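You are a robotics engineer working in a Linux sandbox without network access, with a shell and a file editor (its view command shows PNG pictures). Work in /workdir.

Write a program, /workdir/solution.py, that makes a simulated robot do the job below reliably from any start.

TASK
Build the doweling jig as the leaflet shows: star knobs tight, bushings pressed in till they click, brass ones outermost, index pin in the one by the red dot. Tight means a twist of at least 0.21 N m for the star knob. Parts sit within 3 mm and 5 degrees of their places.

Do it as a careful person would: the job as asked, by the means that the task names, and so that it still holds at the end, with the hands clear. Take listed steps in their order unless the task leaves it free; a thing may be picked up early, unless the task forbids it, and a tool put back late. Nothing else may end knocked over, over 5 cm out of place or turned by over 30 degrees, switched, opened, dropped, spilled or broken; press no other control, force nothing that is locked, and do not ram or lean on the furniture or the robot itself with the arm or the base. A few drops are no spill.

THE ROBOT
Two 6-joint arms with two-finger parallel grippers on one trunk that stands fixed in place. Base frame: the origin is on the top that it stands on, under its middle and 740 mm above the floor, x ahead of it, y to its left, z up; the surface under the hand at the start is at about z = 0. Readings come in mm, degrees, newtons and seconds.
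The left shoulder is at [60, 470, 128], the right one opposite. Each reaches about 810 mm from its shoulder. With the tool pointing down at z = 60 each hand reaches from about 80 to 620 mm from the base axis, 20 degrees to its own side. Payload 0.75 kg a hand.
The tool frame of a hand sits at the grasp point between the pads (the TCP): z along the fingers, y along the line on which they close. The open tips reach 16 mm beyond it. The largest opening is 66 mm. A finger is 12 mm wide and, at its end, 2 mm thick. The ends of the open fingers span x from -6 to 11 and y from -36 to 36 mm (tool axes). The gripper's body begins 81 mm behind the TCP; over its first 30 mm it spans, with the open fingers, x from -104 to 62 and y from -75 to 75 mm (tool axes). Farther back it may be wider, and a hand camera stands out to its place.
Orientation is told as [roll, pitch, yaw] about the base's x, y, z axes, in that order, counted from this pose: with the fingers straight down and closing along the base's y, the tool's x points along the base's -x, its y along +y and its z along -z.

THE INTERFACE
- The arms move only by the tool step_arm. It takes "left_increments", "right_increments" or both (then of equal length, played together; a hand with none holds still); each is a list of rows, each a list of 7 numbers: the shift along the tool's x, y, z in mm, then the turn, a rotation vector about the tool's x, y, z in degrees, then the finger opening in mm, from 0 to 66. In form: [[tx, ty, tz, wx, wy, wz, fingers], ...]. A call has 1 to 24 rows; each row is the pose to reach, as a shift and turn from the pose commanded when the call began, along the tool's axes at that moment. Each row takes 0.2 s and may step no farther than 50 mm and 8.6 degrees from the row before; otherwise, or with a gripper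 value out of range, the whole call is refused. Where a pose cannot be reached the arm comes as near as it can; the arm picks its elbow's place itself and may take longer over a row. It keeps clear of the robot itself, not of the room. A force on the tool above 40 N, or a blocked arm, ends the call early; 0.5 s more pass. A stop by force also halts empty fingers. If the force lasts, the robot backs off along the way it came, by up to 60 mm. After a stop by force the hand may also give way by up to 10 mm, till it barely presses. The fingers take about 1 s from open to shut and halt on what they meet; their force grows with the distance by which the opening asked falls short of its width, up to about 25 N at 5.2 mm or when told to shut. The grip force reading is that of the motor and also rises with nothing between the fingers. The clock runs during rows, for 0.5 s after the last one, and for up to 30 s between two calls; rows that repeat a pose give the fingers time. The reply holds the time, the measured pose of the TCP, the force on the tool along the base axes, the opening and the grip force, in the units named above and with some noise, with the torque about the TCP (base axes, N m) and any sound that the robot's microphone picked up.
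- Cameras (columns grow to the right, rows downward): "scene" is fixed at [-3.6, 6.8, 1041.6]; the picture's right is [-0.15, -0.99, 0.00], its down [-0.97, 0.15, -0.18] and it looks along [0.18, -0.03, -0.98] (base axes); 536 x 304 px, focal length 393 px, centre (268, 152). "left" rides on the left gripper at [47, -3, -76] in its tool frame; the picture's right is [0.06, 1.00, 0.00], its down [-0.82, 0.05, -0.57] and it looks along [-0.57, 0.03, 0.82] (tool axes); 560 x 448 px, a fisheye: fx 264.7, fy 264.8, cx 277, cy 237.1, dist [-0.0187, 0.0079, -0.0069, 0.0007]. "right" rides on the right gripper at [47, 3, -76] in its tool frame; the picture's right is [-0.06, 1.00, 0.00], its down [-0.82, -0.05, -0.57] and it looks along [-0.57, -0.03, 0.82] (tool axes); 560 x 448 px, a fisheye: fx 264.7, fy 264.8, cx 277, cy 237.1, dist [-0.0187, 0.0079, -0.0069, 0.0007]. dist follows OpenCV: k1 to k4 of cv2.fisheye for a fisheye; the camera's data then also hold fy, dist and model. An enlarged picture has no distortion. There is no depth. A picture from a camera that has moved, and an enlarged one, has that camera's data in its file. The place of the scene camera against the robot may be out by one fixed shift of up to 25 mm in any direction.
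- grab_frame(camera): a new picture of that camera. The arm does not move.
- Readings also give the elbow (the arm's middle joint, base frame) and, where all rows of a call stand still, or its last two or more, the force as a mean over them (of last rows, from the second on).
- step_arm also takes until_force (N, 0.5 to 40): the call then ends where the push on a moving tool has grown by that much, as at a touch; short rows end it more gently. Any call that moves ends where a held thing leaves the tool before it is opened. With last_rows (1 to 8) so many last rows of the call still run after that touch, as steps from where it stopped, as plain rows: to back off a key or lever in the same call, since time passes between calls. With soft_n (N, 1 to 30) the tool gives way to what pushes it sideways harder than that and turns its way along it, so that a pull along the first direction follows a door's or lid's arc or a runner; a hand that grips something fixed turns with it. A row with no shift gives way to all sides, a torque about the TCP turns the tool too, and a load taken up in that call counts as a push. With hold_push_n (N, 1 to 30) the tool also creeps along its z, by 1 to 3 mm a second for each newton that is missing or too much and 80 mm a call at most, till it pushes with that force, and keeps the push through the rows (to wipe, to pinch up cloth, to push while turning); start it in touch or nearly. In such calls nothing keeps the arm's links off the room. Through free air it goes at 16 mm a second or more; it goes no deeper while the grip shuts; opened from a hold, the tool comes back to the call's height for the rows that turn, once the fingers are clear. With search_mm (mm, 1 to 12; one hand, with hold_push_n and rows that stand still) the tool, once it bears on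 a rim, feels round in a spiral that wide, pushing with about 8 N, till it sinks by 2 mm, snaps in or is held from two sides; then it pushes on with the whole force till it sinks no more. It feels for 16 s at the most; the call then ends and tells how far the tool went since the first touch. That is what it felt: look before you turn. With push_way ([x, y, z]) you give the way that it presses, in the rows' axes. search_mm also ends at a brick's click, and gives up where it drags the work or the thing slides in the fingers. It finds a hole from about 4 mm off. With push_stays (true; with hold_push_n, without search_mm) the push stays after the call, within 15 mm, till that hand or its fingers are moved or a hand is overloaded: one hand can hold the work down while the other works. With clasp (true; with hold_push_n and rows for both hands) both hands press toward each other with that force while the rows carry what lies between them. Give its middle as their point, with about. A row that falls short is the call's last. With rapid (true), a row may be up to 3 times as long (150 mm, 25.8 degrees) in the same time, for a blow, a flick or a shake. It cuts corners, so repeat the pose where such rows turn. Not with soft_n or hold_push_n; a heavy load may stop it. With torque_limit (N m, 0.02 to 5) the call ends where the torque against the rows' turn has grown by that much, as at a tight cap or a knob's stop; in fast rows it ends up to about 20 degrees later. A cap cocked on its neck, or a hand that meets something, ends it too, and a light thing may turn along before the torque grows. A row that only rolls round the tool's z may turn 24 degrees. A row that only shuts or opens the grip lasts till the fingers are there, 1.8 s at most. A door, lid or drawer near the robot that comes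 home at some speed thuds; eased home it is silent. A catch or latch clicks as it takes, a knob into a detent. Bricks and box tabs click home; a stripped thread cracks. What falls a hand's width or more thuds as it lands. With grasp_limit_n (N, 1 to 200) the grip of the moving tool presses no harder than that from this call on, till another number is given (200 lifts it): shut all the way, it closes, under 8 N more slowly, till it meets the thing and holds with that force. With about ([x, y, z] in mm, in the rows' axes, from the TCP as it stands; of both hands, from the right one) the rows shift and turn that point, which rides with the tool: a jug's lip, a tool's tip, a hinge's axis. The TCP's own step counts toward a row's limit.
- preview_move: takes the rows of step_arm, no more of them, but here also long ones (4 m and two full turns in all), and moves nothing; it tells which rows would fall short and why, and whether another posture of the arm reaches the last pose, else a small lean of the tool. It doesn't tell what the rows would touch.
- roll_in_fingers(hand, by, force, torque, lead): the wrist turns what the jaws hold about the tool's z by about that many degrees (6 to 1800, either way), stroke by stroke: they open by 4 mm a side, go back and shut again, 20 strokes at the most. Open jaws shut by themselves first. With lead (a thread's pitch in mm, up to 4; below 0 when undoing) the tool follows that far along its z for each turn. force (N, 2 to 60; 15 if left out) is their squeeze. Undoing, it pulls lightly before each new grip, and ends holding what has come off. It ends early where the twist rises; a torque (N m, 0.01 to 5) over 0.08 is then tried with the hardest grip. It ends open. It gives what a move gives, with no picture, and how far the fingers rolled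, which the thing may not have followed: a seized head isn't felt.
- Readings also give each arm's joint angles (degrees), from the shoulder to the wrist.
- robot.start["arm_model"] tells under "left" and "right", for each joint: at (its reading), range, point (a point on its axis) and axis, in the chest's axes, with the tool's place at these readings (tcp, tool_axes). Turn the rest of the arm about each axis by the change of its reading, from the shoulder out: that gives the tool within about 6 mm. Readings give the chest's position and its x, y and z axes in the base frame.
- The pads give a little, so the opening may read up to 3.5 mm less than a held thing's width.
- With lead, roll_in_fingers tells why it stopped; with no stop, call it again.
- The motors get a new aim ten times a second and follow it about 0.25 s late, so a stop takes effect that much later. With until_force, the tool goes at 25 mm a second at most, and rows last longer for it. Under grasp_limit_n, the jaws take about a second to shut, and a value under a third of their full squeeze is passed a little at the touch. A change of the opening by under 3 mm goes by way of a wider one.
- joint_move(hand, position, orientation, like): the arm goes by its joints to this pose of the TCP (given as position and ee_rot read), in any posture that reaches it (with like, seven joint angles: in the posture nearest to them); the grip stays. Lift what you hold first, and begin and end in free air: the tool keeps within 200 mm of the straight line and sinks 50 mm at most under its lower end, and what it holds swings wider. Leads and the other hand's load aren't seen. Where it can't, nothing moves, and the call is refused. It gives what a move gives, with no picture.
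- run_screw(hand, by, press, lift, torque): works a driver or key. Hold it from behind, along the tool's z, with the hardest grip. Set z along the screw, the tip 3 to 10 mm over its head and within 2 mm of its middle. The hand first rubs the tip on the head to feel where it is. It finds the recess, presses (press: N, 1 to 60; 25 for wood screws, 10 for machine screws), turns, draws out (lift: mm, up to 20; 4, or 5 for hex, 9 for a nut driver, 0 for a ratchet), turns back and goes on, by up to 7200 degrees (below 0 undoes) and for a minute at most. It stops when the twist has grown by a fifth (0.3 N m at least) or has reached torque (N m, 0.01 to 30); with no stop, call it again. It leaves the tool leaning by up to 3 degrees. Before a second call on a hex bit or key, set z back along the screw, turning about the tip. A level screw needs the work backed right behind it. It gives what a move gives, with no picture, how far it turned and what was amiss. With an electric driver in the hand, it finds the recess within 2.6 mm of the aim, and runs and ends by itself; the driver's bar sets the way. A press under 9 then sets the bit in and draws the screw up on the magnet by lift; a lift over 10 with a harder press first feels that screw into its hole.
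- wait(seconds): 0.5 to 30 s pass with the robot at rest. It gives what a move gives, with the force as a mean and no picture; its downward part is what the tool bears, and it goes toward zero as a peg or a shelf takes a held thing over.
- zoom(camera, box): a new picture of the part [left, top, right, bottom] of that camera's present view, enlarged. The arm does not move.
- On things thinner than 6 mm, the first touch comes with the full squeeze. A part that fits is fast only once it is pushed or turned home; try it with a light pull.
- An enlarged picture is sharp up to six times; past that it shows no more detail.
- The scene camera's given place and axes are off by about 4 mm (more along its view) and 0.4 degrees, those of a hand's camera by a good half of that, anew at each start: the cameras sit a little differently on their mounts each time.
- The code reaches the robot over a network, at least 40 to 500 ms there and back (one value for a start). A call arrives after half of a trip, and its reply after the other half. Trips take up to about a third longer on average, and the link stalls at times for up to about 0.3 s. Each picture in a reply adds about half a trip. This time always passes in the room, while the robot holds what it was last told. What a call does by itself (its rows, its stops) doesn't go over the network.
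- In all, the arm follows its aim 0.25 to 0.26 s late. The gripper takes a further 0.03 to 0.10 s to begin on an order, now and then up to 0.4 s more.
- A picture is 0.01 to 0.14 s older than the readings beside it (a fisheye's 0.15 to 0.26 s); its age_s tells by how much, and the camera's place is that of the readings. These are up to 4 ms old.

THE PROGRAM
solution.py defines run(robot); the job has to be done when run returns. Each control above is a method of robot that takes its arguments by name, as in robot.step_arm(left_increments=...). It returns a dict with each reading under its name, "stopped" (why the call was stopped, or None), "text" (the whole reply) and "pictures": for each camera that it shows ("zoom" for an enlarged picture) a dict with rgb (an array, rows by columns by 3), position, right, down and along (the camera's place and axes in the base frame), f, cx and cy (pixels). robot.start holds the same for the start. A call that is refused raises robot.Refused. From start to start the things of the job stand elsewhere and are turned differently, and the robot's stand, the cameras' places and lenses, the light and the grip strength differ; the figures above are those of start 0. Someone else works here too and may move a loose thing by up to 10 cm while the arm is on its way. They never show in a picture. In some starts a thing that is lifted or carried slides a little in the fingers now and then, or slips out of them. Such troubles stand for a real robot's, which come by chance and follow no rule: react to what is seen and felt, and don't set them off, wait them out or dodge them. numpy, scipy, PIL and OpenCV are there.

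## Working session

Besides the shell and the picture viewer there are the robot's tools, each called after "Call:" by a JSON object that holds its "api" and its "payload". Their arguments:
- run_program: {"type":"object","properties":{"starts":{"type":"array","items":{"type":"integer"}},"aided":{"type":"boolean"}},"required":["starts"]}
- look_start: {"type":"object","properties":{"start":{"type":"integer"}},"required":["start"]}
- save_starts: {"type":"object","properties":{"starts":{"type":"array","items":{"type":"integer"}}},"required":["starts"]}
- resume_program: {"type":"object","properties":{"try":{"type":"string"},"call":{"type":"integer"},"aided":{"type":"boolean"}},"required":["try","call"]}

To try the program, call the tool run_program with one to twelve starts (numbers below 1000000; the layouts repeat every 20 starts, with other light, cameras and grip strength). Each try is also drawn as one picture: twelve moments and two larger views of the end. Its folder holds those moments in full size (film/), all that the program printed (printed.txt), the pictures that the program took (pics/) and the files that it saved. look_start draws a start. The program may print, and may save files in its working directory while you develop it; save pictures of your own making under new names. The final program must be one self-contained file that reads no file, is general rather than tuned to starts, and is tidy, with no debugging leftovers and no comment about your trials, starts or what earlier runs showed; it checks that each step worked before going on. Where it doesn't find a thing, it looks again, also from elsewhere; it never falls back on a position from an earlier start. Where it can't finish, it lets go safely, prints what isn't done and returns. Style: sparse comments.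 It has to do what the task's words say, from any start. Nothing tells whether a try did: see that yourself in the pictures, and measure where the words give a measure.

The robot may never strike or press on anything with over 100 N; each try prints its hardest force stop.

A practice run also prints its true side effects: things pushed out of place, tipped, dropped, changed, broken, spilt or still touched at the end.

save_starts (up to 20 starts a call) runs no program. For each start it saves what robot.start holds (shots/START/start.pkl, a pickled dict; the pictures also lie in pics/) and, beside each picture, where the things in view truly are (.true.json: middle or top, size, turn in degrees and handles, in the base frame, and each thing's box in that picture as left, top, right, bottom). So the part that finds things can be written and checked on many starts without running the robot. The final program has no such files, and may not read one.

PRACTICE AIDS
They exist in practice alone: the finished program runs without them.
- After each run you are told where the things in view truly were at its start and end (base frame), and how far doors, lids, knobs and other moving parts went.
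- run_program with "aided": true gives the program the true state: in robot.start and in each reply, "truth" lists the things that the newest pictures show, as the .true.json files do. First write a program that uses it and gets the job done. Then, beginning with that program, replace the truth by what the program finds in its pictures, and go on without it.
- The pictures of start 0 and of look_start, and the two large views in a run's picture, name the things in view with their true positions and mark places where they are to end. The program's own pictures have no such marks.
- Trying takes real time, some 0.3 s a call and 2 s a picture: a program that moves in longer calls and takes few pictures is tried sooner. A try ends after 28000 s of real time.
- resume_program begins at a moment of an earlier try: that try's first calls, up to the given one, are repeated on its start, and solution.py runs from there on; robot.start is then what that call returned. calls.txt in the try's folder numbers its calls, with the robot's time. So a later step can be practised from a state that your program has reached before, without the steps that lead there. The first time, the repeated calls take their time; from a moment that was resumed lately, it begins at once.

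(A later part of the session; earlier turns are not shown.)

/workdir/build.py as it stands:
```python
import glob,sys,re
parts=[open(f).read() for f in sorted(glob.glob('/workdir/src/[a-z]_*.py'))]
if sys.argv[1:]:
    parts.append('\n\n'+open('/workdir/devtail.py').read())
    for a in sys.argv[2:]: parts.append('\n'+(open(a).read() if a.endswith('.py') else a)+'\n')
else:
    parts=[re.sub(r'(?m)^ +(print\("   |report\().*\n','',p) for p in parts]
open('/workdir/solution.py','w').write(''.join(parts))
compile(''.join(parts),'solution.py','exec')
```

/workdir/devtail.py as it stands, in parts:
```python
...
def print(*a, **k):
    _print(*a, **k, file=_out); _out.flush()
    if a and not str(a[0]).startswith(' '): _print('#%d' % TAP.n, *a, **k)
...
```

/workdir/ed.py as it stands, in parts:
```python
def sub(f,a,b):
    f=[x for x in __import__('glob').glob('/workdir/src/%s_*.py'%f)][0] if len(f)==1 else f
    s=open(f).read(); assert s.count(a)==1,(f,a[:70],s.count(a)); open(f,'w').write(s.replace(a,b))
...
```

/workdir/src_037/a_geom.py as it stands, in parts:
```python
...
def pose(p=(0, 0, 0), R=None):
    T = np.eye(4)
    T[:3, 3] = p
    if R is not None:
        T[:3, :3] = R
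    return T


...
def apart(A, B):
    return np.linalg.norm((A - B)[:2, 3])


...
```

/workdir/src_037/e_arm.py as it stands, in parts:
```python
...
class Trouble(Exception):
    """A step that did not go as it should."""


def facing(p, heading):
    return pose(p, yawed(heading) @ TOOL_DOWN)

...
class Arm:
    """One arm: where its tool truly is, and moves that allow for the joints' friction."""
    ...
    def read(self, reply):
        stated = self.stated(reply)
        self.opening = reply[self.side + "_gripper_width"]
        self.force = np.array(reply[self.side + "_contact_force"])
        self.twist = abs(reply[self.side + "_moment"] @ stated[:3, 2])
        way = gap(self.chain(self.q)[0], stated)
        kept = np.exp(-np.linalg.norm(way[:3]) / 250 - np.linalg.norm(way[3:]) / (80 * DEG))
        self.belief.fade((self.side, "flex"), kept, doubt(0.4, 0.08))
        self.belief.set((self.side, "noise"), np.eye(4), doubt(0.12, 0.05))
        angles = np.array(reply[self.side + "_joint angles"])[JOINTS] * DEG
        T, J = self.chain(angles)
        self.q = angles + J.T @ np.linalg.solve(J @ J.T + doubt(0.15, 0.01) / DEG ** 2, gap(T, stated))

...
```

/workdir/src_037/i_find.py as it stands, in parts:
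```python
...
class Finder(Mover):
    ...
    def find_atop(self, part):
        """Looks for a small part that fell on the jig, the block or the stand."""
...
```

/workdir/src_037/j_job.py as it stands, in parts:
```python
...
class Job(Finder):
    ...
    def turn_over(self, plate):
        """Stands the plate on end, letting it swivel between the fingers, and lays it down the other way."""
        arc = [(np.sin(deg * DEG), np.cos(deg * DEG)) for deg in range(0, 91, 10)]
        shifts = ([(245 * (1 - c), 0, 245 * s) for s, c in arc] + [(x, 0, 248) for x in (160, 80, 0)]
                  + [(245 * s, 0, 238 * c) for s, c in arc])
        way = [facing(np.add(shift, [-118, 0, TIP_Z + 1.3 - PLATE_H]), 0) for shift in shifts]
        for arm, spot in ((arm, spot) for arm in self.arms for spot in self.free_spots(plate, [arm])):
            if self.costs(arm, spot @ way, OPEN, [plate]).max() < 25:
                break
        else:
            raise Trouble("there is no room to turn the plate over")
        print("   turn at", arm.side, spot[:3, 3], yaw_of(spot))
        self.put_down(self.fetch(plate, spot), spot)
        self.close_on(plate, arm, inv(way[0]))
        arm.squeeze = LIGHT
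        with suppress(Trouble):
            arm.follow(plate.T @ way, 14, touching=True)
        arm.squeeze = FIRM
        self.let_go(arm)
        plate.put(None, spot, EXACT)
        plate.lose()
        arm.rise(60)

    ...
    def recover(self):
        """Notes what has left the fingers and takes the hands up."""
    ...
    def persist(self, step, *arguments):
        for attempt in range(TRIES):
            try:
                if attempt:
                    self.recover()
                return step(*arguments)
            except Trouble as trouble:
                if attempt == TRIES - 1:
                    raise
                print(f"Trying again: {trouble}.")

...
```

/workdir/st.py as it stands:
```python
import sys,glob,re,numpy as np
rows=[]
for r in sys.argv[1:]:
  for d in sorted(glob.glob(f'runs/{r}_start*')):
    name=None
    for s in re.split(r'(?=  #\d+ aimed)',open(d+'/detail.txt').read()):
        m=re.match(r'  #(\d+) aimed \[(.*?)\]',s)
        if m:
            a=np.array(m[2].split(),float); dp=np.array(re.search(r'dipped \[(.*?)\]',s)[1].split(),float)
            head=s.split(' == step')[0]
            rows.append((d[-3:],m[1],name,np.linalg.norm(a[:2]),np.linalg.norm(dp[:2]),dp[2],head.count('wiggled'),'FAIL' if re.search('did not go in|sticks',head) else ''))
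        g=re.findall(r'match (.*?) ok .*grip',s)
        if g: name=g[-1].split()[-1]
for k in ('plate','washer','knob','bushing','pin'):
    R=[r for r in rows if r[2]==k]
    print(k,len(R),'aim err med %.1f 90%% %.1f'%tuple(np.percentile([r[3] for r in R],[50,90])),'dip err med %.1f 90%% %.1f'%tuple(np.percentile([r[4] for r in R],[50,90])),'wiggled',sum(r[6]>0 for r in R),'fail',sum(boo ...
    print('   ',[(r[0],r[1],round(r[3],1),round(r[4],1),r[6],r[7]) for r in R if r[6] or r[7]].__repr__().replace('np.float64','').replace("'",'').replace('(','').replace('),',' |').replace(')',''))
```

```bash
cd /workdir; cat src/g_search.py src/h_move.py src/i_find.py
```

```text
# ---------------------------------------------------------------- finding things

def ring(lx, ly, z, step):
    return Shape().box(lx, ly, z, z).edges(UP, step)[0][::2]


def grid(xs, ys, z):
    return np.stack(np.meshgrid(xs, ys, [z], indexing="ij"), -1)[:, :, 0]


def peaks(score, size, least, count):
    found = np.argwhere((score == ndimage.maximum_filter(score, size)) & (score > least))
    return sorted(map(tuple, found), key=lambda index: -score[index])[:count]


class Scan:
    """A wide picture, to be searched for what the known things do not explain."""

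    def __init__(self, cell, view, skip=()):
        self.cell, self.view, self.skip = cell, view, skip
        self.refresh()
        bright, yellow, red = view.colours()
        light = bright / np.median(bright[self.free > 0])
        paper = np.clip((light - 1) / 0.25, -1, 1) + np.clip(yellow / 0.03 + 1, -1, 1)
        features = {"shade": 0.5 * np.log(bright + 10), "yellow": 3 * yellow, "red": 3 * red, "paper": paper / 2,
                    "wood": np.clip(yellow / 0.06, -1, 1), "brown": np.clip(red / 0.08, -1, 1)}
        self.features = {name: image.astype(np.float16) for name, image in features.items()}

    def refresh(self):
        view = self.view
        self.camera = view.arm.camera(view.q).T
        uv = grid(np.arange(1, view.w, 4), np.arange(1, view.h, 4), 0)[..., :2].reshape(-1, 2)
        rays = view.rays(uv)
        sink = np.maximum(-rays @ self.camera[2, :3], 0.15)
        free = view.shows(uv, 6) & ~self.cell.screen(view, self.skip, -4)(rays * (self.camera[2, 3] / sink)[:, None])
        free = cv2.erode(free.reshape(-1, len(range(1, view.h, 4))).T.astype(np.float32), np.ones((2, 2)))
        self.free = cv2.resize(free, (view.w, view.h), interpolation=cv2.INTER_NEAREST)

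    def at(self, X, names, reach):
        """These features at points of the room, and last whether the points are in sight."""
        image = np.dstack([self.features[name] * self.free for name in names] + [self.free]).astype(np.float32)
        near = np.linalg.norm((X - self.camera[:3, 3])[..., :2], axis=-1, keepdims=True) < reach
        return self.view.sample(image, self.view.project(apply(inv(self.camera), X))) * near

    def specks(self, z=6.0):
        """Small things on the table: how plainly each shows, where it is, its hue and where it was seen from."""
        xs, ys = (c + np.arange(-420, 421, 2.0) for c in self.camera[:2, 3])
        image, score = self.at(grid(xs, ys, z), ["shade", "yellow", "red"], 410), 0
        for r in (3.5, 5.5, 8.0):
            inner, outer = cv2.GaussianBlur(image, (0, 0), 0.45 * r), cv2.GaussianBlur(image, (0, 0), 1.2)
            around = np.stack([np.roll(outer, np.rint((1.3 * r + 3) * np.array([np.cos(a), np.sin(a)])).astype(int),
                                       (0, 1)) for a in np.arange(12) * np.pi / 6])
            seen = around[..., 3] > 0.97
            contrast = np.sort(np.where(seen, np.linalg.norm((around - inner)[..., :3], axis=-1), 9), 0)[2]
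            bare = np.where(seen, around[..., 1], 0).sum(0) < 0.03 * seen.sum(0)
            score = np.maximum(score, contrast * (inner[..., 3] > 0.97) * (seen.sum(0) > 7) * bare)
        found = []
        for i, j in peaks(score, 17, 0.15, 8):
            hue = "red" if image[i, j, 2] > 0.45 else "yellow" if image[i, j, 1] > 0.2 else "grey"
            found.append((score[i, j], np.array([xs[i], ys[j], z]), hue, self.camera[:3, 3]))
        return found


def pooled(scans, X, name, reach):
    """A feature's mean over all scans that show the points, and whether any does."""
    total = sum(scan.at(X, [name], reach) for scan in scans)
    return total / np.maximum(total[..., 1:], 1)


def hunt(scans, name, inside, outside, yaws, reach=520.0, span=((-60, 620), (-600, 600)), step=4.0):
    """The places, best first, where a feature is high at the inside points and low at the outside ones."""
    pad = int(np.linalg.norm(outside[:, :2], axis=1).max() / step) + 2
    xs, ys = (np.arange(lo - pad * step, hi + pad * step, step) for lo, hi in span)
    layers = {z: pooled(scans, grid(xs, ys, z), name, reach) for z in {*inside[:, 2], *outside[:, 2]}}
    n, m, scores = len(xs) - 2 * pad, len(ys) - 2 * pad, []
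    for yaw in yaws:
        score = 0
        for sign, points in ((1, inside), (-1, outside)):
            cells = np.rint(points @ yawed(yaw).T / step).astype(int) + pad
            total = sum(layers[z][i:i + n, j:j + m] for z, (i, j, _) in zip(points[:, 2], cells)) / len(points)
            score = score + np.where(total[..., 1] > 0.65, sign * total[..., 0] / (0.3 + 0.7 * total[..., 1]), -9)
        scores.append(score)
    scores = np.array(scores)
    return [(scores[:, i, j].max(), flat(xs[i + pad], ys[j + pad], 0, yaws[scores[:, i, j].argmax()]))
            for i, j in peaks(scores.max(0), int(pad * 0.7) * 2 + 1, 0.6, 3)]


def hunt_slabs(scans, name, lx, ly, top):
    inside = np.vstack([ring(lx - 10, ly - 10, z, lx / 8) for z in (0.2 * top, 0.8 * top)])
    outside = ring(lx + 12 + top, ly + 12 + top, top / 2, lx / 16)
    return hunt(scans, name, inside, outside, np.arange(0, 180, 4))


def hunt_leaflets(scans):
    sides = [(0, y, z) for z in (10, 70, 140) for y in (-1, 1)]
    inside = apply(SLOPE, [(0, y, z) for z in (6, 70, 140) for y in np.linspace(-203, 203, 9)])
    outside = np.vstack([[(-8, y, 0) for y in np.linspace(-200, 200, 14)],
                         *(apply(SLOPE, np.multiply(sides, [1, y, 1])) for y in (219, 235))])
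    return hunt(scans, "paper", inside.round(), outside.round(), np.arange(-30, 31, 2), 700, ((280, 640), (-400, 900)))


# ---------------------------------------------------------------- moving about

CRUISE, FAR_EDGE = 84.0, 600.0
OPEN_SPOTS = list(product((210.0, 290.0), (0.0, -130.0, 130.0, -250.0, 250.0)))
LEANS = (0, 10, -10, 20, -20, 30, -30, 45, -45)
UNFIT = 90.0


class Mover(Cell):
    """Chooses poses and ways that keep the hands clear of things."""

    def room(self, X, skip=()):
        """How far each point keeps from the things and the walls."""
        room = np.minimum(X[..., 1] - self.wall, FAR_EDGE - X[..., 0])
        for shape, T in self.solids(skip):
            room = np.minimum(room, shape.distance(apply(inv(T), X)))
        return room

    def costs(self, arm, poses, opening, skip=()):
        """How awkward these poses of the hand are; from UNFIT on they won't do."""
        hand = hand_cloud(opening)
        X = np.array([apply(T, hand) for T in poses])
        room = np.minimum(self.room(X, skip), 4 * X[..., 2] + 4).min(1)
        slack = np.array([arm.slack(T) for T in poses])
        roll = np.array([max(abs(arm.roll(T)), abs(arm.posture(T)[3])) for T in poses])
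        lean = np.array([180 - tilt_of(T) for T in poses])
        forearm = apply(inv(self.pole), [np.linspace(arm.posture(T)[0], apply(T, [0, 0, -HAND]), 9) for T in poses])
        missed = [sum(25 if differ(T, other, 70, 40) else 75 for other in arm.missed if apart(T, other) < 40) for T in poses]
        return (2.5 * lack(room, 9) + 0.3 * lack(slack, 20) + 0.02 * roll + 0.5 * lean + missed
                + 100 * ((room < 1) | (slack < 0) | (roll > 164) | (lean > 62) | (POLE.distance(forearm).min(1) < 50)))

    def travel(self, arm, goal, opening=None):
        self.park(self.left if arm is self.right else self.right)
        self.cross(arm, goal, opening)

    def park(self, arm):
        if not arm.parked:
            self.cross(arm, facing([310, np.sign(arm.shoulder[1]) * 410, 215], 0))
        arm.parked = True

    def cross(self, arm, goal, opening=None):
        """Up, across and down to the goal."""
        X, start, arm.parked = hand_cloud(max(arm.asked, opening or 0)), arm.T, False
        if arm.held:
            X = np.vstack([X, apply(arm.held.local, arm.held.shape.cloud())])
        a, b = (arm.eased(raised(T, lack(apply(T, X)[:, 2].min(), CRUISE))) for T in (start, goal))
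        routes = [[start, goal]] * bool(apart(start, goal) < 70) + [[start, a, b, goal]]
        for spot in sorted(OPEN_SPOTS, key=lambda p: apart(flat(*p, 0), a) + apart(flat(*p, 0), b)):
            p = [*spot, max(a[2, 3], b[2, 3])]
            routes.append([start, a, *(facing(p, arm.bearing(p) + arm.roll(T)) for T in (a, b)), b, goal])
        best = None
        for route in routes:
            path = [start] + [arm.eased(T) for A, B in pairwise(route) for T in arm.line(A, B)[1:]]
            room = self.room(np.array([apply(T, X) for T in path]), [arm.held]).min(1)
            squeeze = lack(room.min(), min(room[0] - 2, room[-1] - 2, 12))
            if best is None or squeeze < best[0] - 1:
                best = squeeze, path, room
            if not squeeze:
                break
        _, path, room = best
        print("   cross room", room[0], room.min(), room[-1]) if room.min() < min(room[0], 0) else 0
        if room.min() > min(room[0], 0) - 8:
            arm.follow(path, opening=opening, rest=2)
        if np.linalg.norm(gap(arm.T, path[-1])[:3]) > 12:
            arm.missed.append(goal)
            raise Trouble(f"the {arm.side} arm fell short of {goal[:3, 3].round()}")

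    def overlook(self, arm, X, z):
        """Takes the hand to about this height, where its camera sees the points well, if there is room for it."""
        middle, poses, extra = X.mean(0), [], []
        inward = unit([250 - middle[0], 0.5 * arm.shoulder[1] - middle[1], 0])
        for shift, roll in product((0, 50, 110), range(-135, 136, 45)):
            p = np.array([*middle[:2], z]) + shift * inward
            heading = arm.bearing(p) + roll
            poses.append(arm.eased(facing(p + 20 * yawed(heading)[:, 0], heading)))
            extra.append(0.15 * shift + 60 * (1 - arm.shown(poses[-1], X)) + 0.02 * abs(roll - arm.roll(arm.T)))
        costs = self.costs(arm, poses, OPEN, [arm.held])
        print("   overlook cost %.0f" % costs.min()) if costs.min() > 40 else 0
        if costs.min() < UNFIT:
            self.travel(arm, poses[np.where(costs < UNFIT, costs + extra, np.inf).argmin()], None if arm.held else OPEN)
        return costs.min() < UNFIT

    def nearest_arm(self, p):
        holding = [arm for arm in self.arms if arm.held and np.linalg.norm((p - arm.shoulder)[:2]) < 640]
        return min(holding or self.arms, key=lambda arm: np.linalg.norm(p - arm.shoulder))

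    def best_turn(self, arm, part, grip, target):
        """The cost and the turn about its own axis with which a part, gripped so, is best set at the target."""
        turns = range(0, 360, part.kind.period if part.kind.big else 15)
        poses = [target @ flat(0, 0, part.kind.clearance(grip) + 0.5, deg) @ inv(grip) for deg in turns]
        costs = self.costs(arm, poses, part.kind.opening, [part])
        return costs.min(), turns[costs.argmin()]

    def best_grasp(self, part, target, most):
        """The arm and the grip, leaning by `most` at the most, that serve best to take a part to the target, or None."""
        kind, T, options = part.kind, part.T, []
        level, tips = np.arctan2(T[2, 1], T[2, 0]) / DEG * (tilt_of(T) > 40), hand_cloud(kind.opening)[:12]
        for arm, lean in product(self.arms, (lean for lean in LEANS if abs(lean) <= most)):
            if np.linalg.norm((T[:3, 3] - arm.shoulder)[:2]) > 720 or any(cost < abs(lean) for cost, *_ in options):
                continue
            turns = level + np.arange(0, 360, min(kind.period, 180) or 15)
            poses = [T @ flat(0, 0, 0, deg) @ inv(kind.grip(lean)) for deg in turns]
            X = np.array([apply(P, tips) for P in poses])
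            lifts = np.minimum(lack(np.minimum(self.room(X, [part]), X[..., 2]).min(1), 1.3), 4)
            poses = [raised(P, mm) for P, mm in zip(poses, lifts)]
            costs = self.costs(arm, poses, kind.opening, [part]) + [40 * abs(P[2, 1]) * (not kind.big) for P in poses]
            for k in np.argsort(costs)[:1 + kind.big]:
                grip = inv(poses[k]) @ T
                onward = self.best_turn(arm, part, grip, target)[0] if costs[k] < UNFIT else UNFIT
                if onward < UNFIT:
                    options.append((costs[k] + onward, arm, grip))
        return min(options, key=lambda option: option[0])[1:] if options else None


# ---------------------------------------------------------------- looking round

VANTAGES = [(300, 400, 105), (170, 130, 70), (330, 300, 20), (250, 130, -30), (60, 160, -80), (200, 200, -115)]
# The plate on its rests, on the bench, leaning on a thing or on top of one: height, rolls, spread.
PLATE_LIES = [(21, [0], doubt([50, 50, 4], [6, 2.5, 4])), (PLATE_H, [0], doubt([50, 50, 0.3], [0.3, 0.3, 4])),
              (27, [-30, 30], doubt([50, 50, 5], [8, 4, 4])), (45, [0], doubt([50, 50, 9], [10, 7, 4]))]
BENCH_X, BENCH_Y = np.arange(-100, 640, 4.0), np.arange(-620, 620, 4.0)


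def bench_cell(p):
    return round((p[0] - BENCH_X[0]) / 4), round((p[1] - BENCH_Y[0]) / 4)


class Finder(Mover):
    """Finds the parts, and learns from them how the hands truly stand."""

    def __init__(self, robot):
        super().__init__(robot)
        self.block, self.fence, self.plate, self.stand, self.pin = map(self.add, (BLOCK, FENCE, PLATE, STAND, PIN))
        self.washers, self.knobs = [self.add(WASHER) for _ in range(2)], [self.add(KNOB) for _ in range(2)]
        self.steel = [self.add(BUSHING, "steel bushing") for _ in STEEL_X]
        self.brass = [self.add(BUSHING, "brass bushing") for _ in BRASS_X]
        self.clutter = np.zeros((len(BENCH_X), len(BENCH_Y)), bool)

    @property
    def jig(self):
        """The part that shows where the jig is."""
        return self.plate if self.plate.known and self.plate.parent is self.fence else self.fence

    def vantage(self, arm, x, y, roll):
        side = np.sign(arm.shoulder[1])
        p = [x, side * y, 290]
        self.travel(arm, arm.eased(facing(p, arm.bearing(p) + side * roll)), None if arm.held else OPEN)
        return self.picture(arm)

    def survey(self):
        slabs, scans = (self.block, self.fence, self.plate), []
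        for arm in (self.right, self.left):
            for vantage in VANTAGES:
                view = self.vantage(arm, *vantage)
                if vantage is VANTAGES[0]:
                    self.find_fingers(view)
                for part in slabs:
                    if part.known:
                        self.match(view, part, least=0.85, noise=ROUGH)
                scans.append(Scan(self, view))
                for part in slabs:
                    if not part.known:
                        self.spot_slab(scans[-1], part, 0.9, ROUGH)
        for scan, part in product(scans[::-1], slabs):
            if part.known:
                self.match(scan.view, part, least=0.85, noise=FAIR)
        self.map_bench(scans)
        for part in slabs:
            self.locate(part)
        self.clutter |= self.footprint(PLATE, self.plate.T)
        self.find_washers(scans)
        self.find_bushings()
        self.find_loose(scans, [part for part in (*self.knobs, self.pin) if not part.known], [])

    def map_bench(self, scans):
        """Notes the leaflets, the wall and the wooden rests."""
        for scan in scans:
            scan.refresh()
        self.leaflets = [T for score, T in hunt_leaflets(scans) if score > 0.8]
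        for scan in scans:
            scan.refresh()
        ys = np.arange(-520, -900, -6.0)
        total = pooled(scans[:len(VANTAGES)], grid(np.arange(200, 520, 8.0), ys, 0), "wood", 600).sum(0)
        tone = total[:, 0] / (total[:, 1] + 1e-3)
        self.wall = min(self.wall, ys[np.argmax(tone > tone[0] / 2)] + 20)
        wood, seen = np.moveaxis(pooled(scans, grid(BENCH_X, BENCH_Y, 8), "wood", 330), 2, 0)
        self.clutter = ndimage.binary_opening((seen > 0.9) & (wood > np.median(wood[seen > 0.9]) + 0.5), np.ones((2, 2)))

    @staticmethod
    def footprint(kind, T):
        return kind.shape.distance(apply(inv(T), grid(BENCH_X, BENCH_Y, T[2, 3] - 3))) < 2

    def spot_slab(self, scan, part, least, noise=EXACT):
        """Looks for the block, the stand, the fence or the plate in one wide picture."""
        face = self.jig if part is self.fence else part
        kind, on_part = face.kind, np.eye(4) if face is part else face.local
        lies = [(kind.height if face is part else FENCE_H + PLATE_H, [0], doubt([50, 50, 0.2], [0.1, 0.1, 4]))]
        if part is self.plate:
            lies = PLATE_LIES[:1 if part.last is None else None]
        lx, ly, _ = 2 * kind.shape.boxes[0][1]
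        found = []
        for top, rolls, spread in lies:
            for score, T in hunt_slabs([scan], "brown" if kind is PLATE else "wood", lx, ly, top):
                if part.last is not None and abs(yaw_of(inv(part.last) @ T)) > 90:
                    T = T @ flat(0, 0, 0, 180)
                for deg, roll in product(range(0, kind.period, 180), rolls * bool(score > 1.0)):
                    guess = raised(T, top) @ pose(R=yawed(deg) @ turn([roll * DEG, 0, 0]))
                    found.append((self.trial(scan.view, kind, guess, spread, 8), guess, spread))
        fit, guess, spread = max((entry for entry in found if entry[0]), key=lambda entry: entry[0].merit, default=[None] * 3)
        if fit and fit.bears_out(least - 0.1 * (face is not part)):
            part.put(None, guess @ inv(on_part), spread)
            self.take_in(scan.view, face, fit, noise)
            scan.refresh()
        elif fit and fit.bears_out(0.65):
            part.last = scan.camera @ fit.T

    def face_plate(self, view):
        """Only its holes tell which way round the plate lies."""
        straight, turned = (self.trial(view, PLATE, self.plate.frame() @ flat(0, 0, 0, deg), doubt(2, 1), skip=[self.plate])
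                            for deg in (0, 180))
        if straight and turned and turned.quality > straight.quality + 0.08:
            self.plate.turn(180)

    def adopt(self, view, part, parent, guesses, spread, least):
        """Takes the part to be at the best of these poses on its parent, if the picture bears that out.
        A small part that shows poorly, or was lost and may lie in many ways, has to pass a second, closer look."""
        best = 0
        for T in guesses:
            axes = adjoint(pose(R=T[:3, :3].T))
            own = axes @ spread @ axes.T
            fit = self.trial(view, part.kind, parent.frame() @ T if parent else Frame(T), own)
            if fit and fit.bears_out(least) and fit.count > 25 and fit.breadth > 4 and fit.merit > best:
                if self.may_be(view, part, view.arm.camera(view.q).T @ fit.T):
                    best, found = fit.merit, (T, own, fit)
        if best:
            part.put(parent, *found[:2])
            self.take_in(view, part, found[2])
        if best and not part.kind.big and (part.last is not None or (parent is None and found[2].quality < 0.66)):
            self.overlook(view.arm, part.cloud(), part.T[2, 3] + 55)
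            part.known = bool(self.match(self.close_up(view.arm, part), part, least=part.kind.plain - 0.08))
        return part.known

    def may_be(self, view, part, T):
        """A part's outline counts only where no other small part is known, and the pin's only where it is red."""
        others = [other for other in self.parts if other.placed and other is not part and not other.kind.big]
        if not part.kind.big and any(np.linalg.norm((other.T - T)[:3, 3]) < 9 for other in others):
            return False
        return part.kind is not PIN or np.median(self.tint(view, T @ pose(PIN.mark), [2])[1]) > 0.1

    def tint(self, view, T, radii):
        """Yellowness and redness on rings round a part's top."""
        X = [r * yawed(deg)[0] for r in radii for deg in range(0, 360, 15)]
        uv = view.project(apply(inv(view.arm.camera(view.q).T) @ T, X))
        return view.sample(np.dstack(view.colours()[1:]), uv[None])[0].T

    def find_washers(self, scans):
        for _, T in hunt_slabs(scans, "wood", 90, 40, STAND.height):
            guess = raised(T, STAND.height)
            arm, X = self.nearest_arm(T[:3, 3]), apply(guess, 1.3 * STAND.shape.cloud())
            self.overlook(arm, X, 150)
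            view = self.picture(arm, X)
            if self.adopt(view, self.stand, None, [guess], doubt([8, 8, 0.3], [0.1, 0.1, 5]), 0.6):
                for washer, x in zip(self.washers, PEGS_X):
                    self.adopt(view, washer, self.stand, [pose([x, 0, PEG_H])], doubt([1, 1, 0.5], 1), 0.5)
                return

    def find_bushings(self):
        """Sorts the bushings in the block by colour. Glare bleaches brass, so it may take several views."""
        arm, bushings = self.nearest_arm(self.block.T[:3, 3]), self.steel + self.brass
        seats, play = [pose([x, y, HEAD_H]) for x, y in POCKETS], doubt([0.5, 0.5, 0.3], 1)
        quality, top, whole = np.zeros((3, len(seats)))
        for shift in (0, -60, 60):
            self.overlook(arm, self.block.cloud() + shift * self.block.T[:3, 0], 190)
            self.sight(arm, self.block)
            view = self.picture(arm, self.block.cloud())
            self.match(view, self.block)
            for k, seat in enumerate(seats):
                head = pose([*seat[:2, 3], PIN_STANDS - 0.7])
                if np.median(self.tint(view, self.block.T @ head, [3])[1]) > 0.15:
                    if not self.pin.known:
                        self.adopt(view, self.pin, self.block, [head], doubt([0.7, 0.7, 1], 1.5), 0.4)
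                    continue
                fit = self.trial(view, BUSHING, self.block.frame() @ seat, play, skip=bushings)
                if fit and fit.count > 25 and fit.quality > 0.4:
                    quality[k] = max(quality[k], fit.quality)
                    top[k] = max(top[k], np.median(self.tint(view, self.block.T @ seat, [6.3])[0]))
                    whole[k] = max(whole[k], np.percentile(self.tint(view, self.block.T @ seat, [3, 4.5, 6, 7.5])[0], 80))
            filled = sorted(np.argsort(-quality)[:len(bushings)], key=lambda k: top[k] + whole[k])
            print("   pockets", quality.round(2).tolist(), top.round(2).tolist(), whole.round(2).tolist())
            if quality[filled].min() > 0.55 and np.diff((top + whole)[filled])[len(self.steel) - 1] > 0.2:
                break
        for part, k in zip(bushings, filled):
            if quality[k]:
                part.put(self.block, seats[k], play)

    def find_loose(self, scans, parts, tried):
        """Looks closely at the likeliest specks in these scans, but for those already tried, till the parts are found."""
        def merit(speck):
            near = any(part.last is not None and apart(part.last, pose(speck[1])) < 125 for part in parts)
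            alike = [score for score, p, hue, _ in specks if hue == speck[2] and np.linalg.norm(p - speck[1]) < 20]
            return sum(alike) + 0.3 * speck[0] + len(alike) * (0.2 * near - 0.2 * wooden[bench_cell(speck[1])])
        for scan in scans:
            scan.refresh()
        enough, wooden = len(tried) + 4 + len(parts), ndimage.binary_dilation(self.clutter, iterations=5)
        specks = [speck for scan in scans for speck in scan.specks() if -50 < speck[1][0] < 560 and abs(speck[1][1]) < 560]
        for _, p, hue, eye in sorted(specks, key=merit, reverse=True):
            wanted = [part for part in parts if not part.known and (part.kind is PIN) == (hue == "red")]
            if not wanted or len(tried) >= enough:
                continue
            part, kind, arm, guesses = wanted[0], wanted[0].kind, self.nearest_arm(p), []
            for T in kind.standing() + kind.lying() * (part.last is not None):
                mark = apply(T, kind.mark)
                guesses.append(pose(eye + (p - eye) * (mark - eye)[2] / (p - eye)[2] - mark) @ T)
            p = apply(guesses[-1], kind.mark)
            if self.room(p) < 3 or any(np.linalg.norm((p - other)[:2]) < 18 for other in tried):
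                continue
            if hue != "yellow" or (part in self.brass and not wooden[bench_cell(p)]):
                tried.append(p)
                if self.overlook(arm, ball(p, 30), 150):
                    view = self.picture(arm, np.vstack([ball(apply(T, kind.mark), 42) for T in guesses]))
                    least = 0.55 if part.last is None else kind.plain
                    self.adopt(view, part, None, guesses, doubt([9, 9, 0.5], [2.5, 2.5, 8]), least)

    def find_near(self, part):
        """Looks for a part that stuck, perhaps askew, near where it was last."""
        kind, arm, X = part.kind, self.nearest_arm(part.last[:3, 3]), apply(part.last, part.shape.cloud())
        self.overlook(arm, X, part.last[2, 3] + 110)
        view = self.picture(arm, np.vstack([ball(p, 20) for p in X]))
        guesses = [raised(part.last, -mm) for mm in (0, 15, 30) if part.last[2, 3] - mm > kind.height - 3]
        if not kind.big:
            foot = pose([0, 0, -kind.height])
            guesses += [raised(part.last, 5) @ foot @ pose(R=turn(20 * DEG * yawed(deg)[0])) @ inv(foot) for deg in range(0, 360, 60)]
        spread = doubt([3, 3, 6], [5, 4, 2] if kind.big else [8, 8, 8])
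        self.adopt(view, part, None, guesses, spread, max(kind.plain, 0.6 + 0.18 * kind.big))

    def find_atop(self, part):
        """Looks for a small part that fell on the jig, the block or the stand."""
        kind = part.kind
        poses = sum(map(kind.standing, kind.stows), kind.standing())
        bases = [base for base in (self.jig, self.block, self.stand) if base.placed]
        for base in sorted(bases, key=lambda base: apart(base.T, part.last)):
            arm, (lx, ly, _) = self.nearest_arm(base.T[:3, 3]), base.shape.boxes[0][1]
            for x in np.linspace(-lx, lx, 2 * round(lx / 35) + 1)[1::2]:
                X = ball(apply(base.T, [x, 0, 10]), 60)
                self.overlook(arm, X, base.T[2, 3] + 130)
                self.sight(arm, base)
                spots = product((x - 17, x + 17), np.linspace(-ly, ly, 2 * round(ly / 17) + 1)[1::2], [0])
                guesses = [pose(spot) @ T for spot in spots for T in poses]
                if self.adopt(self.picture(arm, X), part, base, guesses, doubt([10, 10, 0.5], [1, 1, 8]), max(kind.plain, 0.7)):
                    return part.hand_to(None, EXACT)

    def find(self, part):
        """Looks for a lost part where it was last, then from all round."""
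        p = np.array([250.0, 0, 0]) if part.last is None else part.last[:3, 3]
        arms, tried = sorted(self.arms, key=lambda arm: arm is not self.nearest_arm(p)), []
        if part.last is not None and part.kind.entry and p[2] < 100:
            self.find_near(part)
        for arm, vantage in [(arms[0], None), *product(arms, VANTAGES)]:
            if part.known:
                return
            if vantage:
                view = self.vantage(arm, *vantage)
            else:
                self.overlook(arm, ball(p * [1, 1, 0], 120), 250)
                view = self.picture(arm)
            if part.kind.big:
                on_top = part is self.plate or (part is self.fence and self.jig is self.plate)
                self.spot_slab(Scan(self, view, self.parts * on_top), part, 0.82 if vantage else 0.72)
            else:
                self.find_loose([Scan(self, view)], [part], tried)
                if not (vantage or part.known or part.last is None):
                    self.find_atop(part)
        if not part.known:
            raise Trouble(f"the {part.name} is nowhere to be seen")

    def locate(self, part):
        if not part.placed:
            self.find(part.root if part.known else part)

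    def close_up(self, arm, part):
        return self.picture(arm, None if part.kind.big else np.vstack([ball(p, 9) for p in part.cloud()]))

    def sight(self, arm, part):
        """Makes sure that a part is where it is thought to be, and measures it."""
        view = self.close_up(arm, part)
        if not self.match(view, part, NUDGED):
            (part.root if part.kind.big else part).lose()
            raise Trouble(f"the {part.name} is not where it was")
        return view
```

```bash
cd /workdir; cat devtail.py; cat ed.py; cat lint.py; python st.py 038
```

```text
# ---- development harness
import pickle, os, time, sys, traceback, copyreg, builtins
np.set_printoptions(suppress=True, linewidth=200, precision=1)
LOG = []; TAP = None; _out = open('detail.txt', 'w')
_print = builtins.print
def print(*a, **k):
    _print(*a, **k, file=_out); _out.flush()
    if a and not str(a[0]).startswith(' '): _print('#%d' % TAP.n, *a, **k)
class Tap:
    def __init__(s, robot):
        s.r = robot; s.start = robot.start; s.Refused = robot.Refused; s.n = 0; s.last = robot.start
    def __getattr__(s, name):
        if name.startswith('__'): raise AttributeError(name)
        def f(**k):
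            s.n += 1
            r = getattr(s.r, name)(**k)
            e = {a: b for a, b in r.items() if a != 'pictures'}
            e['cams'] = {c: {a: b for a, b in p.items() if a != 'rgb'} for c, p in r.get('pictures', {}).items()}
            LOG.append((name, k, e))
            if 'left_position' in r:
                s.last = r
                tail = [l for l in r['text'].split('chest axes')[-1].split('\n')[1:] if l.strip() and 'stops so far' not in l and not l.startswith('stopped')]
                if tail: print('  #%d %s: %s' % (s.n, name, ' | '.join(tail)[:300]))
            if r.get('stopped'): print('  #%d %s STOP: %s' % (s.n, name, r['stopped'][:120]))
            return r
        return f
_bf = best_fit
def best_fit(view, shape, T, cov, hidden, spread=None):
    fit = _bf(view, shape, T, cov, hidden, spread)
    view.__dict__.setdefault('fits', []).append(fit)
    return fit
def fitinfo(f): return 'none' if f is None else 'q%.2f n%d s%.0f b%.0f' % (f.quality, f.count, f.surprise, f.breadth)
_match = Cell.match
def _m(self, view, part, *a, **k):
    cam = lambda: view.arm.camera(view.q).T
    before = inv(cam()) @ part.T; n = len(view.__dict__.get('fits', []))
    ok = _match(self, view, part, *a, **k)
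    d = cam()[:3, :3] @ ((inv(cam()) @ part.T)[:3, 3] - before[:3, 3])
    if ok is not None: print('  #%d match %s %s' % (view.n, part.name, 'ok ' if ok else 'BAD'), ' / '.join(map(fitinfo, view.fits[n:])), d, *(['grip', part.local[:3, 3], 'tilt %.1f' % (180 - tilt_of(part.local))] if isinstance(part.parent, Arm) else []))
    draw_fits(view)
    return ok
Cell.match = _m
_trial = Cell.trial
def _t(self, view, kind, *a, **k):
    f = _trial(self, view, kind, *a, **k); print('  #%d trial %s' % (view.n, kind.name), fitinfo(f)); draw_fits(view); return f
Cell.trial = _t
_pic = Cell.picture
def _p(self, *a, **k):
    v = _pic(self, *a, **k); v.n = TAP.n; return v
Cell.picture = _p
def draw_fits(v):
    im = v.rgb[:, :, ::-1].copy()
    for f in v.fits:
        if f is None or not f.count: continue
        for u, m in zip(v.project(apply(f.T, f.X)), f.met):
            cv2.circle(im, tuple(int(x) for x in np.round(u * 16)), 14, (0, 255, 0) if m > .5 else (0, 0, 255), -1, cv2.LINE_AA, 4)
    cv2.imwrite('fit%04d.jpg' % v.n, im)
def report(arm, T, tip, tag):
    d = apply(arm.T, tip) - apply(T, tip); print('  #%d' % TAP.n, tag, d, gap(T, arm.T)[3:] / DEG, 'F', arm.force, 'w', arm.opening)
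class Pick(pickle.Pickler):
    def persistent_id(s, o):
        if isinstance(o, Tap): return 'robot'
        if isinstance(o, type) and globals().get(o.__name__) is o and o.__module__ == Cell.__module__: return 'class ' + o.__name__
        if isinstance(o, (Shape, Kind)):
            for k, v in globals().items():
                if v is o: return 'class ' + k
                if isinstance(v, Kind) and v.shape is o: return 'shape ' + k
class Unpick(pickle.Unpickler):
    def persistent_load(s, p): return TAP if p == 'robot' else globals()[p[6:]] if p[:5] == 'class' else globals()[p[6:]].shape
def checkpoint(obj, tag):
    with open('ck_%s.pkl' % tag, 'wb') as f:
        p = Pick(f); p.dispatch_table = {c: (lambda o: (copyreg._reconstructor, (type(o), object, None), o.__dict__)) for c in globals().values() if isinstance(c, type) and c.__module__ == Cell.__module__}
        p.dump((TAP.n, obj))
def restore(path):
    n, obj = Unpick(open(path, 'rb')).load(); TAP.n = n
    return obj
RESUME = None; UNTIL = 99
_persist, _recover, _init, _steps, _run = Job.persist, Job.recover, Job.__init__, Job.steps, run
def _ps(self, step, *a):
    self.stepno = getattr(self, 'stepno', -1) + 1
    if self.stepno >= UNTIL: raise Trouble('dev stop')
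    checkpoint(self, str(TAP.n)); print(' == step %d %s call %d t %.0f' % (self.stepno, step.__name__, TAP.n, TAP.last['t']))
    r = _persist(self, step, *a)
    if self.stepno == 0: print('  found', [(p.name[:7], p.T[:3, 3].round().astype(int).tolist()) if p.known else (p.name, None) for p in self.parts], 'wall', self.wall, 'leaflets', [(T[:2, 3], round(yaw_of(T))) for T in self.leaflets])
    return r
def _rc(self):
    checkpoint(self, '%d_r' % TAP.n); _recover(self)
def _in(self, robot):
    if not RESUME: return _init(self, robot)
    old = restore(RESUME); self.__dict__ = old.__dict__
    for arm in self.arms: arm.cell = self; arm.__dict__.setdefault('squeeze', 200); arm.__dict__.setdefault('limit', 200)
    if not hasattr(self, 'leaflets'): self.leaflets = [T for s, T in self.fixtures[3:]]
    self.first = self.stepno; self.stepno -= 1; self.__dict__.setdefault('dot_up', True)
    if RESUME.endswith('_r.pkl'): _recover(self)
Job.persist, Job.recover, Job.__init__ = _ps, _rc, _in
Job.steps = lambda self: _steps(self)[getattr(self, 'first', 0):]
def run(robot):
    global TAP
    TAP = Tap(robot); t0 = time.time()
    LOG.append(('start', {}, {a: b for a, b in robot.start.items() if a != 'pictures'}))
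    LOG[0][2]['cams0'] = {c: {a: b for a, b in p.items() if a != 'rgb'} for c, p in robot.start.get('pictures', {}).items()}
    try:
        _run(TAP)
    except Exception:
        print(traceback.format_exc()[-900:])
    finally:
        pickle.dump(LOG, open('log.pkl', 'wb'))
        print('sim %.0f s' % TAP.last.get('t', 0), 'real %.0f s' % (time.time() - t0), 'cpu %.0f s' % time.process_time())
def sub(f,a,b):
    f=[x for x in __import__('glob').glob('/workdir/src/%s_*.py'%f)][0] if len(f)==1 else f
    s=open(f).read(); assert s.count(a)==1,(f,a[:70],s.count(a)); open(f,'w').write(s.replace(a,b))
def cut(f,a,b,new):
    f=[x for x in __import__('glob').glob('/workdir/src/%s_*.py'%f)][0] if len(f)==1 else f
    s=open(f).read(); assert s.count(a)==1,(f,a,s.count(a)); i=s.index(a); j=s.index(b,i+1) if b else len(s); open(f,'w').write(s[:i]+new+s[j:])
import ast,symtable,builtins,sys,re
s=open('/workdir/solution.py').read(); top=symtable.symtable(s,'s','exec'); t=ast.parse(s)
g={x.get_name() for x in top.get_symbols() if x.is_assigned() or x.is_imported() or x.is_namespace()}|set(dir(builtins))
def walk(tb):
    for x in tb.get_symbols():
        if x.is_referenced() and x.is_global() and x.get_name() not in g: print('undefined',x.get_name(),'in',tb.get_name())
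        pass
    for c in tb.get_children(): walk(c)
walk(top)
for n in sorted(g-set(dir(builtins))):
    if len(re.findall(r'\b%s\b'%n,s))<2: print('unused global',n)
defs={n.name for n in ast.walk(t) if isinstance(n,ast.FunctionDef)}
stores={n.attr for n in ast.walk(t) if isinstance(n,ast.Attribute) and isinstance(n.ctx,ast.Store)}|{n.target.id for n in ast.walk(t) if isinstance(n,ast.AnnAssign)}
for d in defs|stores:
    if len(re.findall(r'\b%s\b'%d,s))<2: print('unused def',d)
for n in ast.walk(t):
    if isinstance(n,ast.Attribute) and isinstance(n.value,ast.Name) and n.value.id in('self','arm','part','kind','knob','view','bushing') and n.attr not in defs|stores: print('no attr',n.value.id,n.attr,n.lineno)
print(len(s.split('\n')),'lines, longest',max(map(len,s.split('\n'))))
plate 8 aim err med 0.9 90% 1.3 dip err med 0.9 90% 1.3 wiggled 2 fail 0
    [209, 75, 1.3 | 0.2 | 1,  | 211, 79, 0.9 | 1.1 | 1, ]
washer 16 aim err med 1.1 90% 1.6 dip err med 0.9 90% 1.4 wiggled 1 fail 0
    [212, 121, 0.1 | 0.9 | 2, ]
knob 17 aim err med 0.9 90% 1.4 dip err med 0.4 90% 0.9 wiggled 0 fail 0
    []
bushing 48 aim err med 1.2 90% 1.6 dip err med 0.6 90% 1.2 wiggled 4 fail 0
    [208, 279, 0.7 | 1.4 | 1,  | 209, 310, 0.8 | 0.8 | 1,  | 210, 380, 0.6 | 1.2 | 1,  | 212, 316, 1.5 | 1.8 | 1, ]
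pin 8 aim err med 1.2 90% 1.5 dip err med 0.5 90% 0.9 wiggled 0 fail 0
    []
```

```bash
cd /workdir; ls runs | sed 's/_start.*//' | uniq -c | tr '\n' ' '; echo; for d in runs/02[1-9]_* runs/03*; do f=$d/detail.txt; [ -f $f ] && { n=$(grep -c "Trying again" $f); [ $n -gt 0 ] && echo "$(basename $d): $(grep 'Trying again' $f | sed 's/Trying again: the //' | cut -c1-42 | uniq -c | tr -s ' ' | tr '\n' '|' | cut -c1-330)"; }; done
```

```text
      1 002       1 003       4 004       1 005       5 006       1 007       2 008       1 009       1 010       1 011       1 012      12 013       3 014       6 015       6 016       1 017       6 018      12 019       3 020       7 021       8 022       8 023       8 024       6 025       4 026       5 027       3 028       5 029       8 030       1 031       8 032       8 033       8 034       1 035       1 036       1 037       8 038 
021_start103:  1 plate is not where it was.| 1 fingers did not get round the washer.| 1 Trying again: INJECTED washer phase 3 at [| 1 washer is not where it was.| 1 washer is nowhere to be seen.| 1 Trying again: INJECTED washer phase 3 at [| 2 washer is not where it was.| 1 washer is nowhere to be seen.| 1 Trying again: INJECTED star knob pha
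021_start104:  1 Trying again: INJECTED washer phase 2 at [| 1 washer sticks.| 1 washer did not go in.| 1 Trying again: INJECTED washer phase 1 at [| 3 left arm stopped in row 5 (left hand): the| 1 Trying again: INJECTED star knob phase 2 a| 2 star knob is not where it was.| 1 Trying again: INJECTED star knob phase 1 a| 1 star knob has slid i
021_start108:  1 Trying again: INJECTED washer phase 2 at [| 1 Trying again: INJECTED washer phase 1 at [| 1 star knob is not where it was.| 1 Trying again: INJECTED star knob phase 2 a| 2 star knob is not where it was.| 1 Trying again: INJECTED star knob phase 1 a| 4 Trying again: INJECTED steel bushing phase| 2 Trying again: INJECTED brass 
021_start110:  1 Trying again: INJECTED washer phase 1 at [| 1 washer is nowhere to be seen.| 1 Trying again: INJECTED washer phase 2 at [| 1 Trying again: INJECTED star knob phase 1 a| 1 star knob has slid in the fingers.| 1 star knob has left the stud.| 1 fingers missed the star knob.| 1 Trying again: INJECTED star knob phase 2 a| 4 Trying 
021_start113:  1 plate lies otherwise than it seemed.| 2 plate did not go in.| 1 Trying again: INJECTED washer phase 1 at [| 1 Trying again: INJECTED washer phase 2 at [| 1 washer is not where it was.| 1 Trying again: INJECTED star knob phase 2 a| 1 star knob is not where it was.| 1 Trying again: INJECTED star knob phase 3 a| 1 star knob has 
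021_start115:  1 Trying again: INJECTED washer phase 2 at [| 1 Trying again: INJECTED washer phase 3 at [| 3 washer is nowhere to be seen.| 1 star knob is not where it was.| 1 Trying again: INJECTED star knob phase 3 a| 1 star knob has slid in the fingers.| 1 Trying again: INJECTED star knob phase 2 a| 2 Trying again: INJECTED steel bushing p
021_start117:  1 plate has slid in the fingers.| 1 Trying again: INJECTED washer phase 2 at [| 1 Trying again: INJECTED washer phase 3 at [| 3 washer is nowhere to be seen.| 1 Trying again: INJECTED star knob phase 2 a| 3 star knob is not where it was.| 1 Trying again: INJECTED star knob phase 3 a| 1 star knob has slid in the fingers.| 1 star
022_start124:  1 star knob is not where it was.| 1 index pin has slipped in the fingers.| 6 index pin is not where it was.|
022_start128:  2 plate did not go in.| 1 right arm fell short of [ 202. -507. 60.| 1 star knob has slid in the fingers.| 1 index pin sticks.|
022_start130:  1 index pin did not go in.|
022_start133:  1 plate lies otherwise than it seemed.| 2 plate did not go in.| 1 star knob has left the stud.| 1 star knob has slid in the fingers.| 1 left arm stopped in row 7 (left hand): the| 1 plate is not where it was.| 3 fence is nowhere to be seen.|
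022_start135:  1 star knob is not where it was.| 1 steel bushing did not go in.|
022_start137:  1 plate has slid in the fingers.| 1 steel bushing did not go in.|
022_start138:  1 washer sticks.| 1 star knob has left the stud.| 1 star knob did not take the thread.| 1 star knob has left the stud.| 1 star knob has slid in the fingers.| 1 right arm stopped in row 7 (right hand): t| 1 plate is not where it was.| 1 fence is nowhere to be seen.|
023_start139:  1 steel bushing did not go in.|
023_start142:  1 star knob is not where it was.| 1 fingers have lost the star knob.| 1 plate is not where it was.| 1 star knob lies otherwise than it seemed.| 2 steel bushing did not go in.|
023_start144:  1 plate has slid in the fingers.| 1 fingers have lost the star knob.| 1 star knob is not where it was.| 1 Trying again: no hand can take the star kn| 3 star knob is not where it was.| 1 plate is not where it was.|
023_start145:  1 fingers have lost the star knob.| 1 star knob is not where it was.| 2 Trying again: no hand can take the star kn| 1 star knob is not where it was.| 1 plate is not where it was.| 1 star knob is not where it was.|
023_start153:  1 plate has slid in the fingers.| 1 plate did not go in.| 1 left arm stopped in row 8 (left hand): the| 4 plate is nowhere to be seen.|
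024_start160:  1 star knob is not where it was.|
024_start162:  3 brass bushing did not go in.|
024_start163:  1 fingers have lost the star knob.| 1 star knob is not where it was.| 5 Trying again: no hand can take the star kn|
024_start165:  1 fingers did not get round the fence.| 1 washer did not go in.| 1 fingers have lost the star knob.| 2 star knob is not where it was.| 1 Trying again: no hand can take the star kn| 2 Trying again: step_arm was refused: row 3 | 1 Trying again: no hand can take the star kn|
024_start173:  1 plate sits badly in the fingers.|
029_start163:  1 star knob is not where it was.| 1 Trying again: no hand can take the star kn| 5 star knob is not where it was.|
029_start165:  3 fingers did not get round the fence.| 1 plate did not go in.|
029_start166:  2 star knob did not take the thread.| 1 plate is not where it was.| 1 star knob did not take the thread.|
029_start167:  1 star knob did not take the thread.| 4 Trying again: no hand can take the star kn| 3 star knob is not where it was.|
029_start168:  1 fence is not where it was.| 1 left arm stopped in row 12 (left hand): th| 1 washer is not where it was.| 1 washer does not sit in its place.| 5 washer is nowhere to be seen.|
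030_start163:  1 star knob is not where it was.| 2 Trying again: no hand can take the star kn| 1 star knob is not where it was.|
030_start183:  1 star knob is not where it was.| 1 steel bushing did not go in.|
030_start186:  7 Trying again: no hand can take the star kn|
030_start187:  1 star knob is not where it was.| 1 star knob missed its stud.| 7 Trying again: there is no room to turn the|
030_start188:  2 star knob did not take the thread.|
031_start187:  1 star knob did not take the thread.| 1 plate is not where it was.| 1 star knob has slid in the fingers.|
032_start167:  2 right arm stopped in row 8 (right hand): t| 1 plate has slid in the fingers.|
032_start180:  1 left arm fell short of [352. -18. 91.].|
032_start186:  1 plate is not where it was.|
032_start187:  1 fence sits badly in the fingers.| 1 right arm stopped in row 2 (right hand): t|
033_start189:  1 left arm stopped in row 9 (left hand): the| 1 star knob has slid in the fingers.| 1 star knob did not take the thread.|
033_start190:  2 star knob did not take the thread.|
033_start191:  1 star knob did not take the thread.|
033_start192:  1 star knob did not take the thread.|
033_start194:  1 star knob did not take the thread.| 1 star knob has slid in the fingers.| 1 star knob did not take the thread.|
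033_start195:  2 star knob did not take the thread.|
033_start196:  1 star knob did not take the thread.| 1 fingers have lost the star knob.| 1 plate is not where it was.| 1 star knob lies otherwise than it seemed.| 3 Trying again: there is no room to turn the|
033_start197:  1 plate has slid in the fingers.| 1 star knob did not take the thread.| 1 star knob sits badly in the fingers.|
034_start199:  1 right arm stopped in row 7 (right hand): t|
034_start202:  1 plate is not where it was.| 1 plate has slid in the fingers.| 1 left arm stopped in row 10 (left hand): th| 1 left arm stopped in row 5 (left hand): the| 1 plate has slid in the fingers.| 1 left arm stopped in row 17 (left hand): th| 1 washer is not where it was.| 5 washer is nowhere to be seen.| 1 right arm stopped in row 7 
034_start204:  1 right arm stopped in row 8 (right hand): t| 1 left arm stopped in row 16 (left hand): th| 1 right arm stopped in row 10 (right hand): | 1 fingers did not get round the fence.| 3 left arm stopped in row 6 (left hand): the|
034_start205:  1 fence sits badly in the fingers.| 1 star knob has slid in the fingers.| 1 Trying again: no hand can take the star kn| 1 star knob is not where it was.|
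035_start202:  1 Trying again: there is no room to turn the| 1 right arm stopped in row 5 (right hand): t| 1 plate has slid in the fingers.|
037_start202:  1 plate lay upside down.|
038_start209:  1 star knob missed its stud.| 1 fingers have lost the star knob.| 1 star knob lies otherwise than it seemed.|
038_start213:  1 star knob is not where it was.|
```

```bash
cd /workdir; cat > e16.py <<'E'
from ed import *
sub('i','''                return

    def find_bushings''','''                return
        raise Trouble("the washer stand is nowhere to be seen")

    def find_bushings''')
sub('i','''    def find_atop(self, part):
        """Looks for a small part that fell on the jig, the block or the stand."""''','''    def find_atop(self, part, p):
        """Looks for a small part on the jig, the block and the stand, the one nearest to p first."""''')
sub('i','apart(base.T, part.last)):','apart(base.T, pose(p))):')
sub('i','''                if not (vantage or part.known or part.last is None):
                    self.find_atop(part)''','''                if not (vantage or part.known):
                    self.find_atop(part, p)''')
sub('e','''        self.force = np.array(reply[self.side + "_contact_force"])
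''','')
sub('e','''    """A step that did not go as it should."""
''','''    """A step that did not go as it should."""


SETBACKS = (Trouble, np.linalg.LinAlgError)
''')
sub('j','''            except Trouble as trouble:
                if attempt''','''            except SETBACKS as trouble:
                if attempt''')
sub('j','''    except Trouble as trouble:
        print(f"Stopped''','''    except SETBACKS as trouble:
        print(f"Stopped''')
sub('j','''                with suppress(Trouble):
                    if arm.held:
                        self.recover()''','''                with suppress(*SETBACKS):
                    if arm.held:
                        self.recover()''')
sub('devtail.py','def report(arm','''_read = Arm.read
def _rd(self, reply):
    self.force = np.array(reply[self.side + "_contact_force"]); _read(self, reply)
Arm.read = _rd
def report(arm''')
E
python e16.py; python build.py; python lint.py; python build.py dev
```

```text
unused global run
unused def __matmul__
unused def run
2166 lines, longest 134
```

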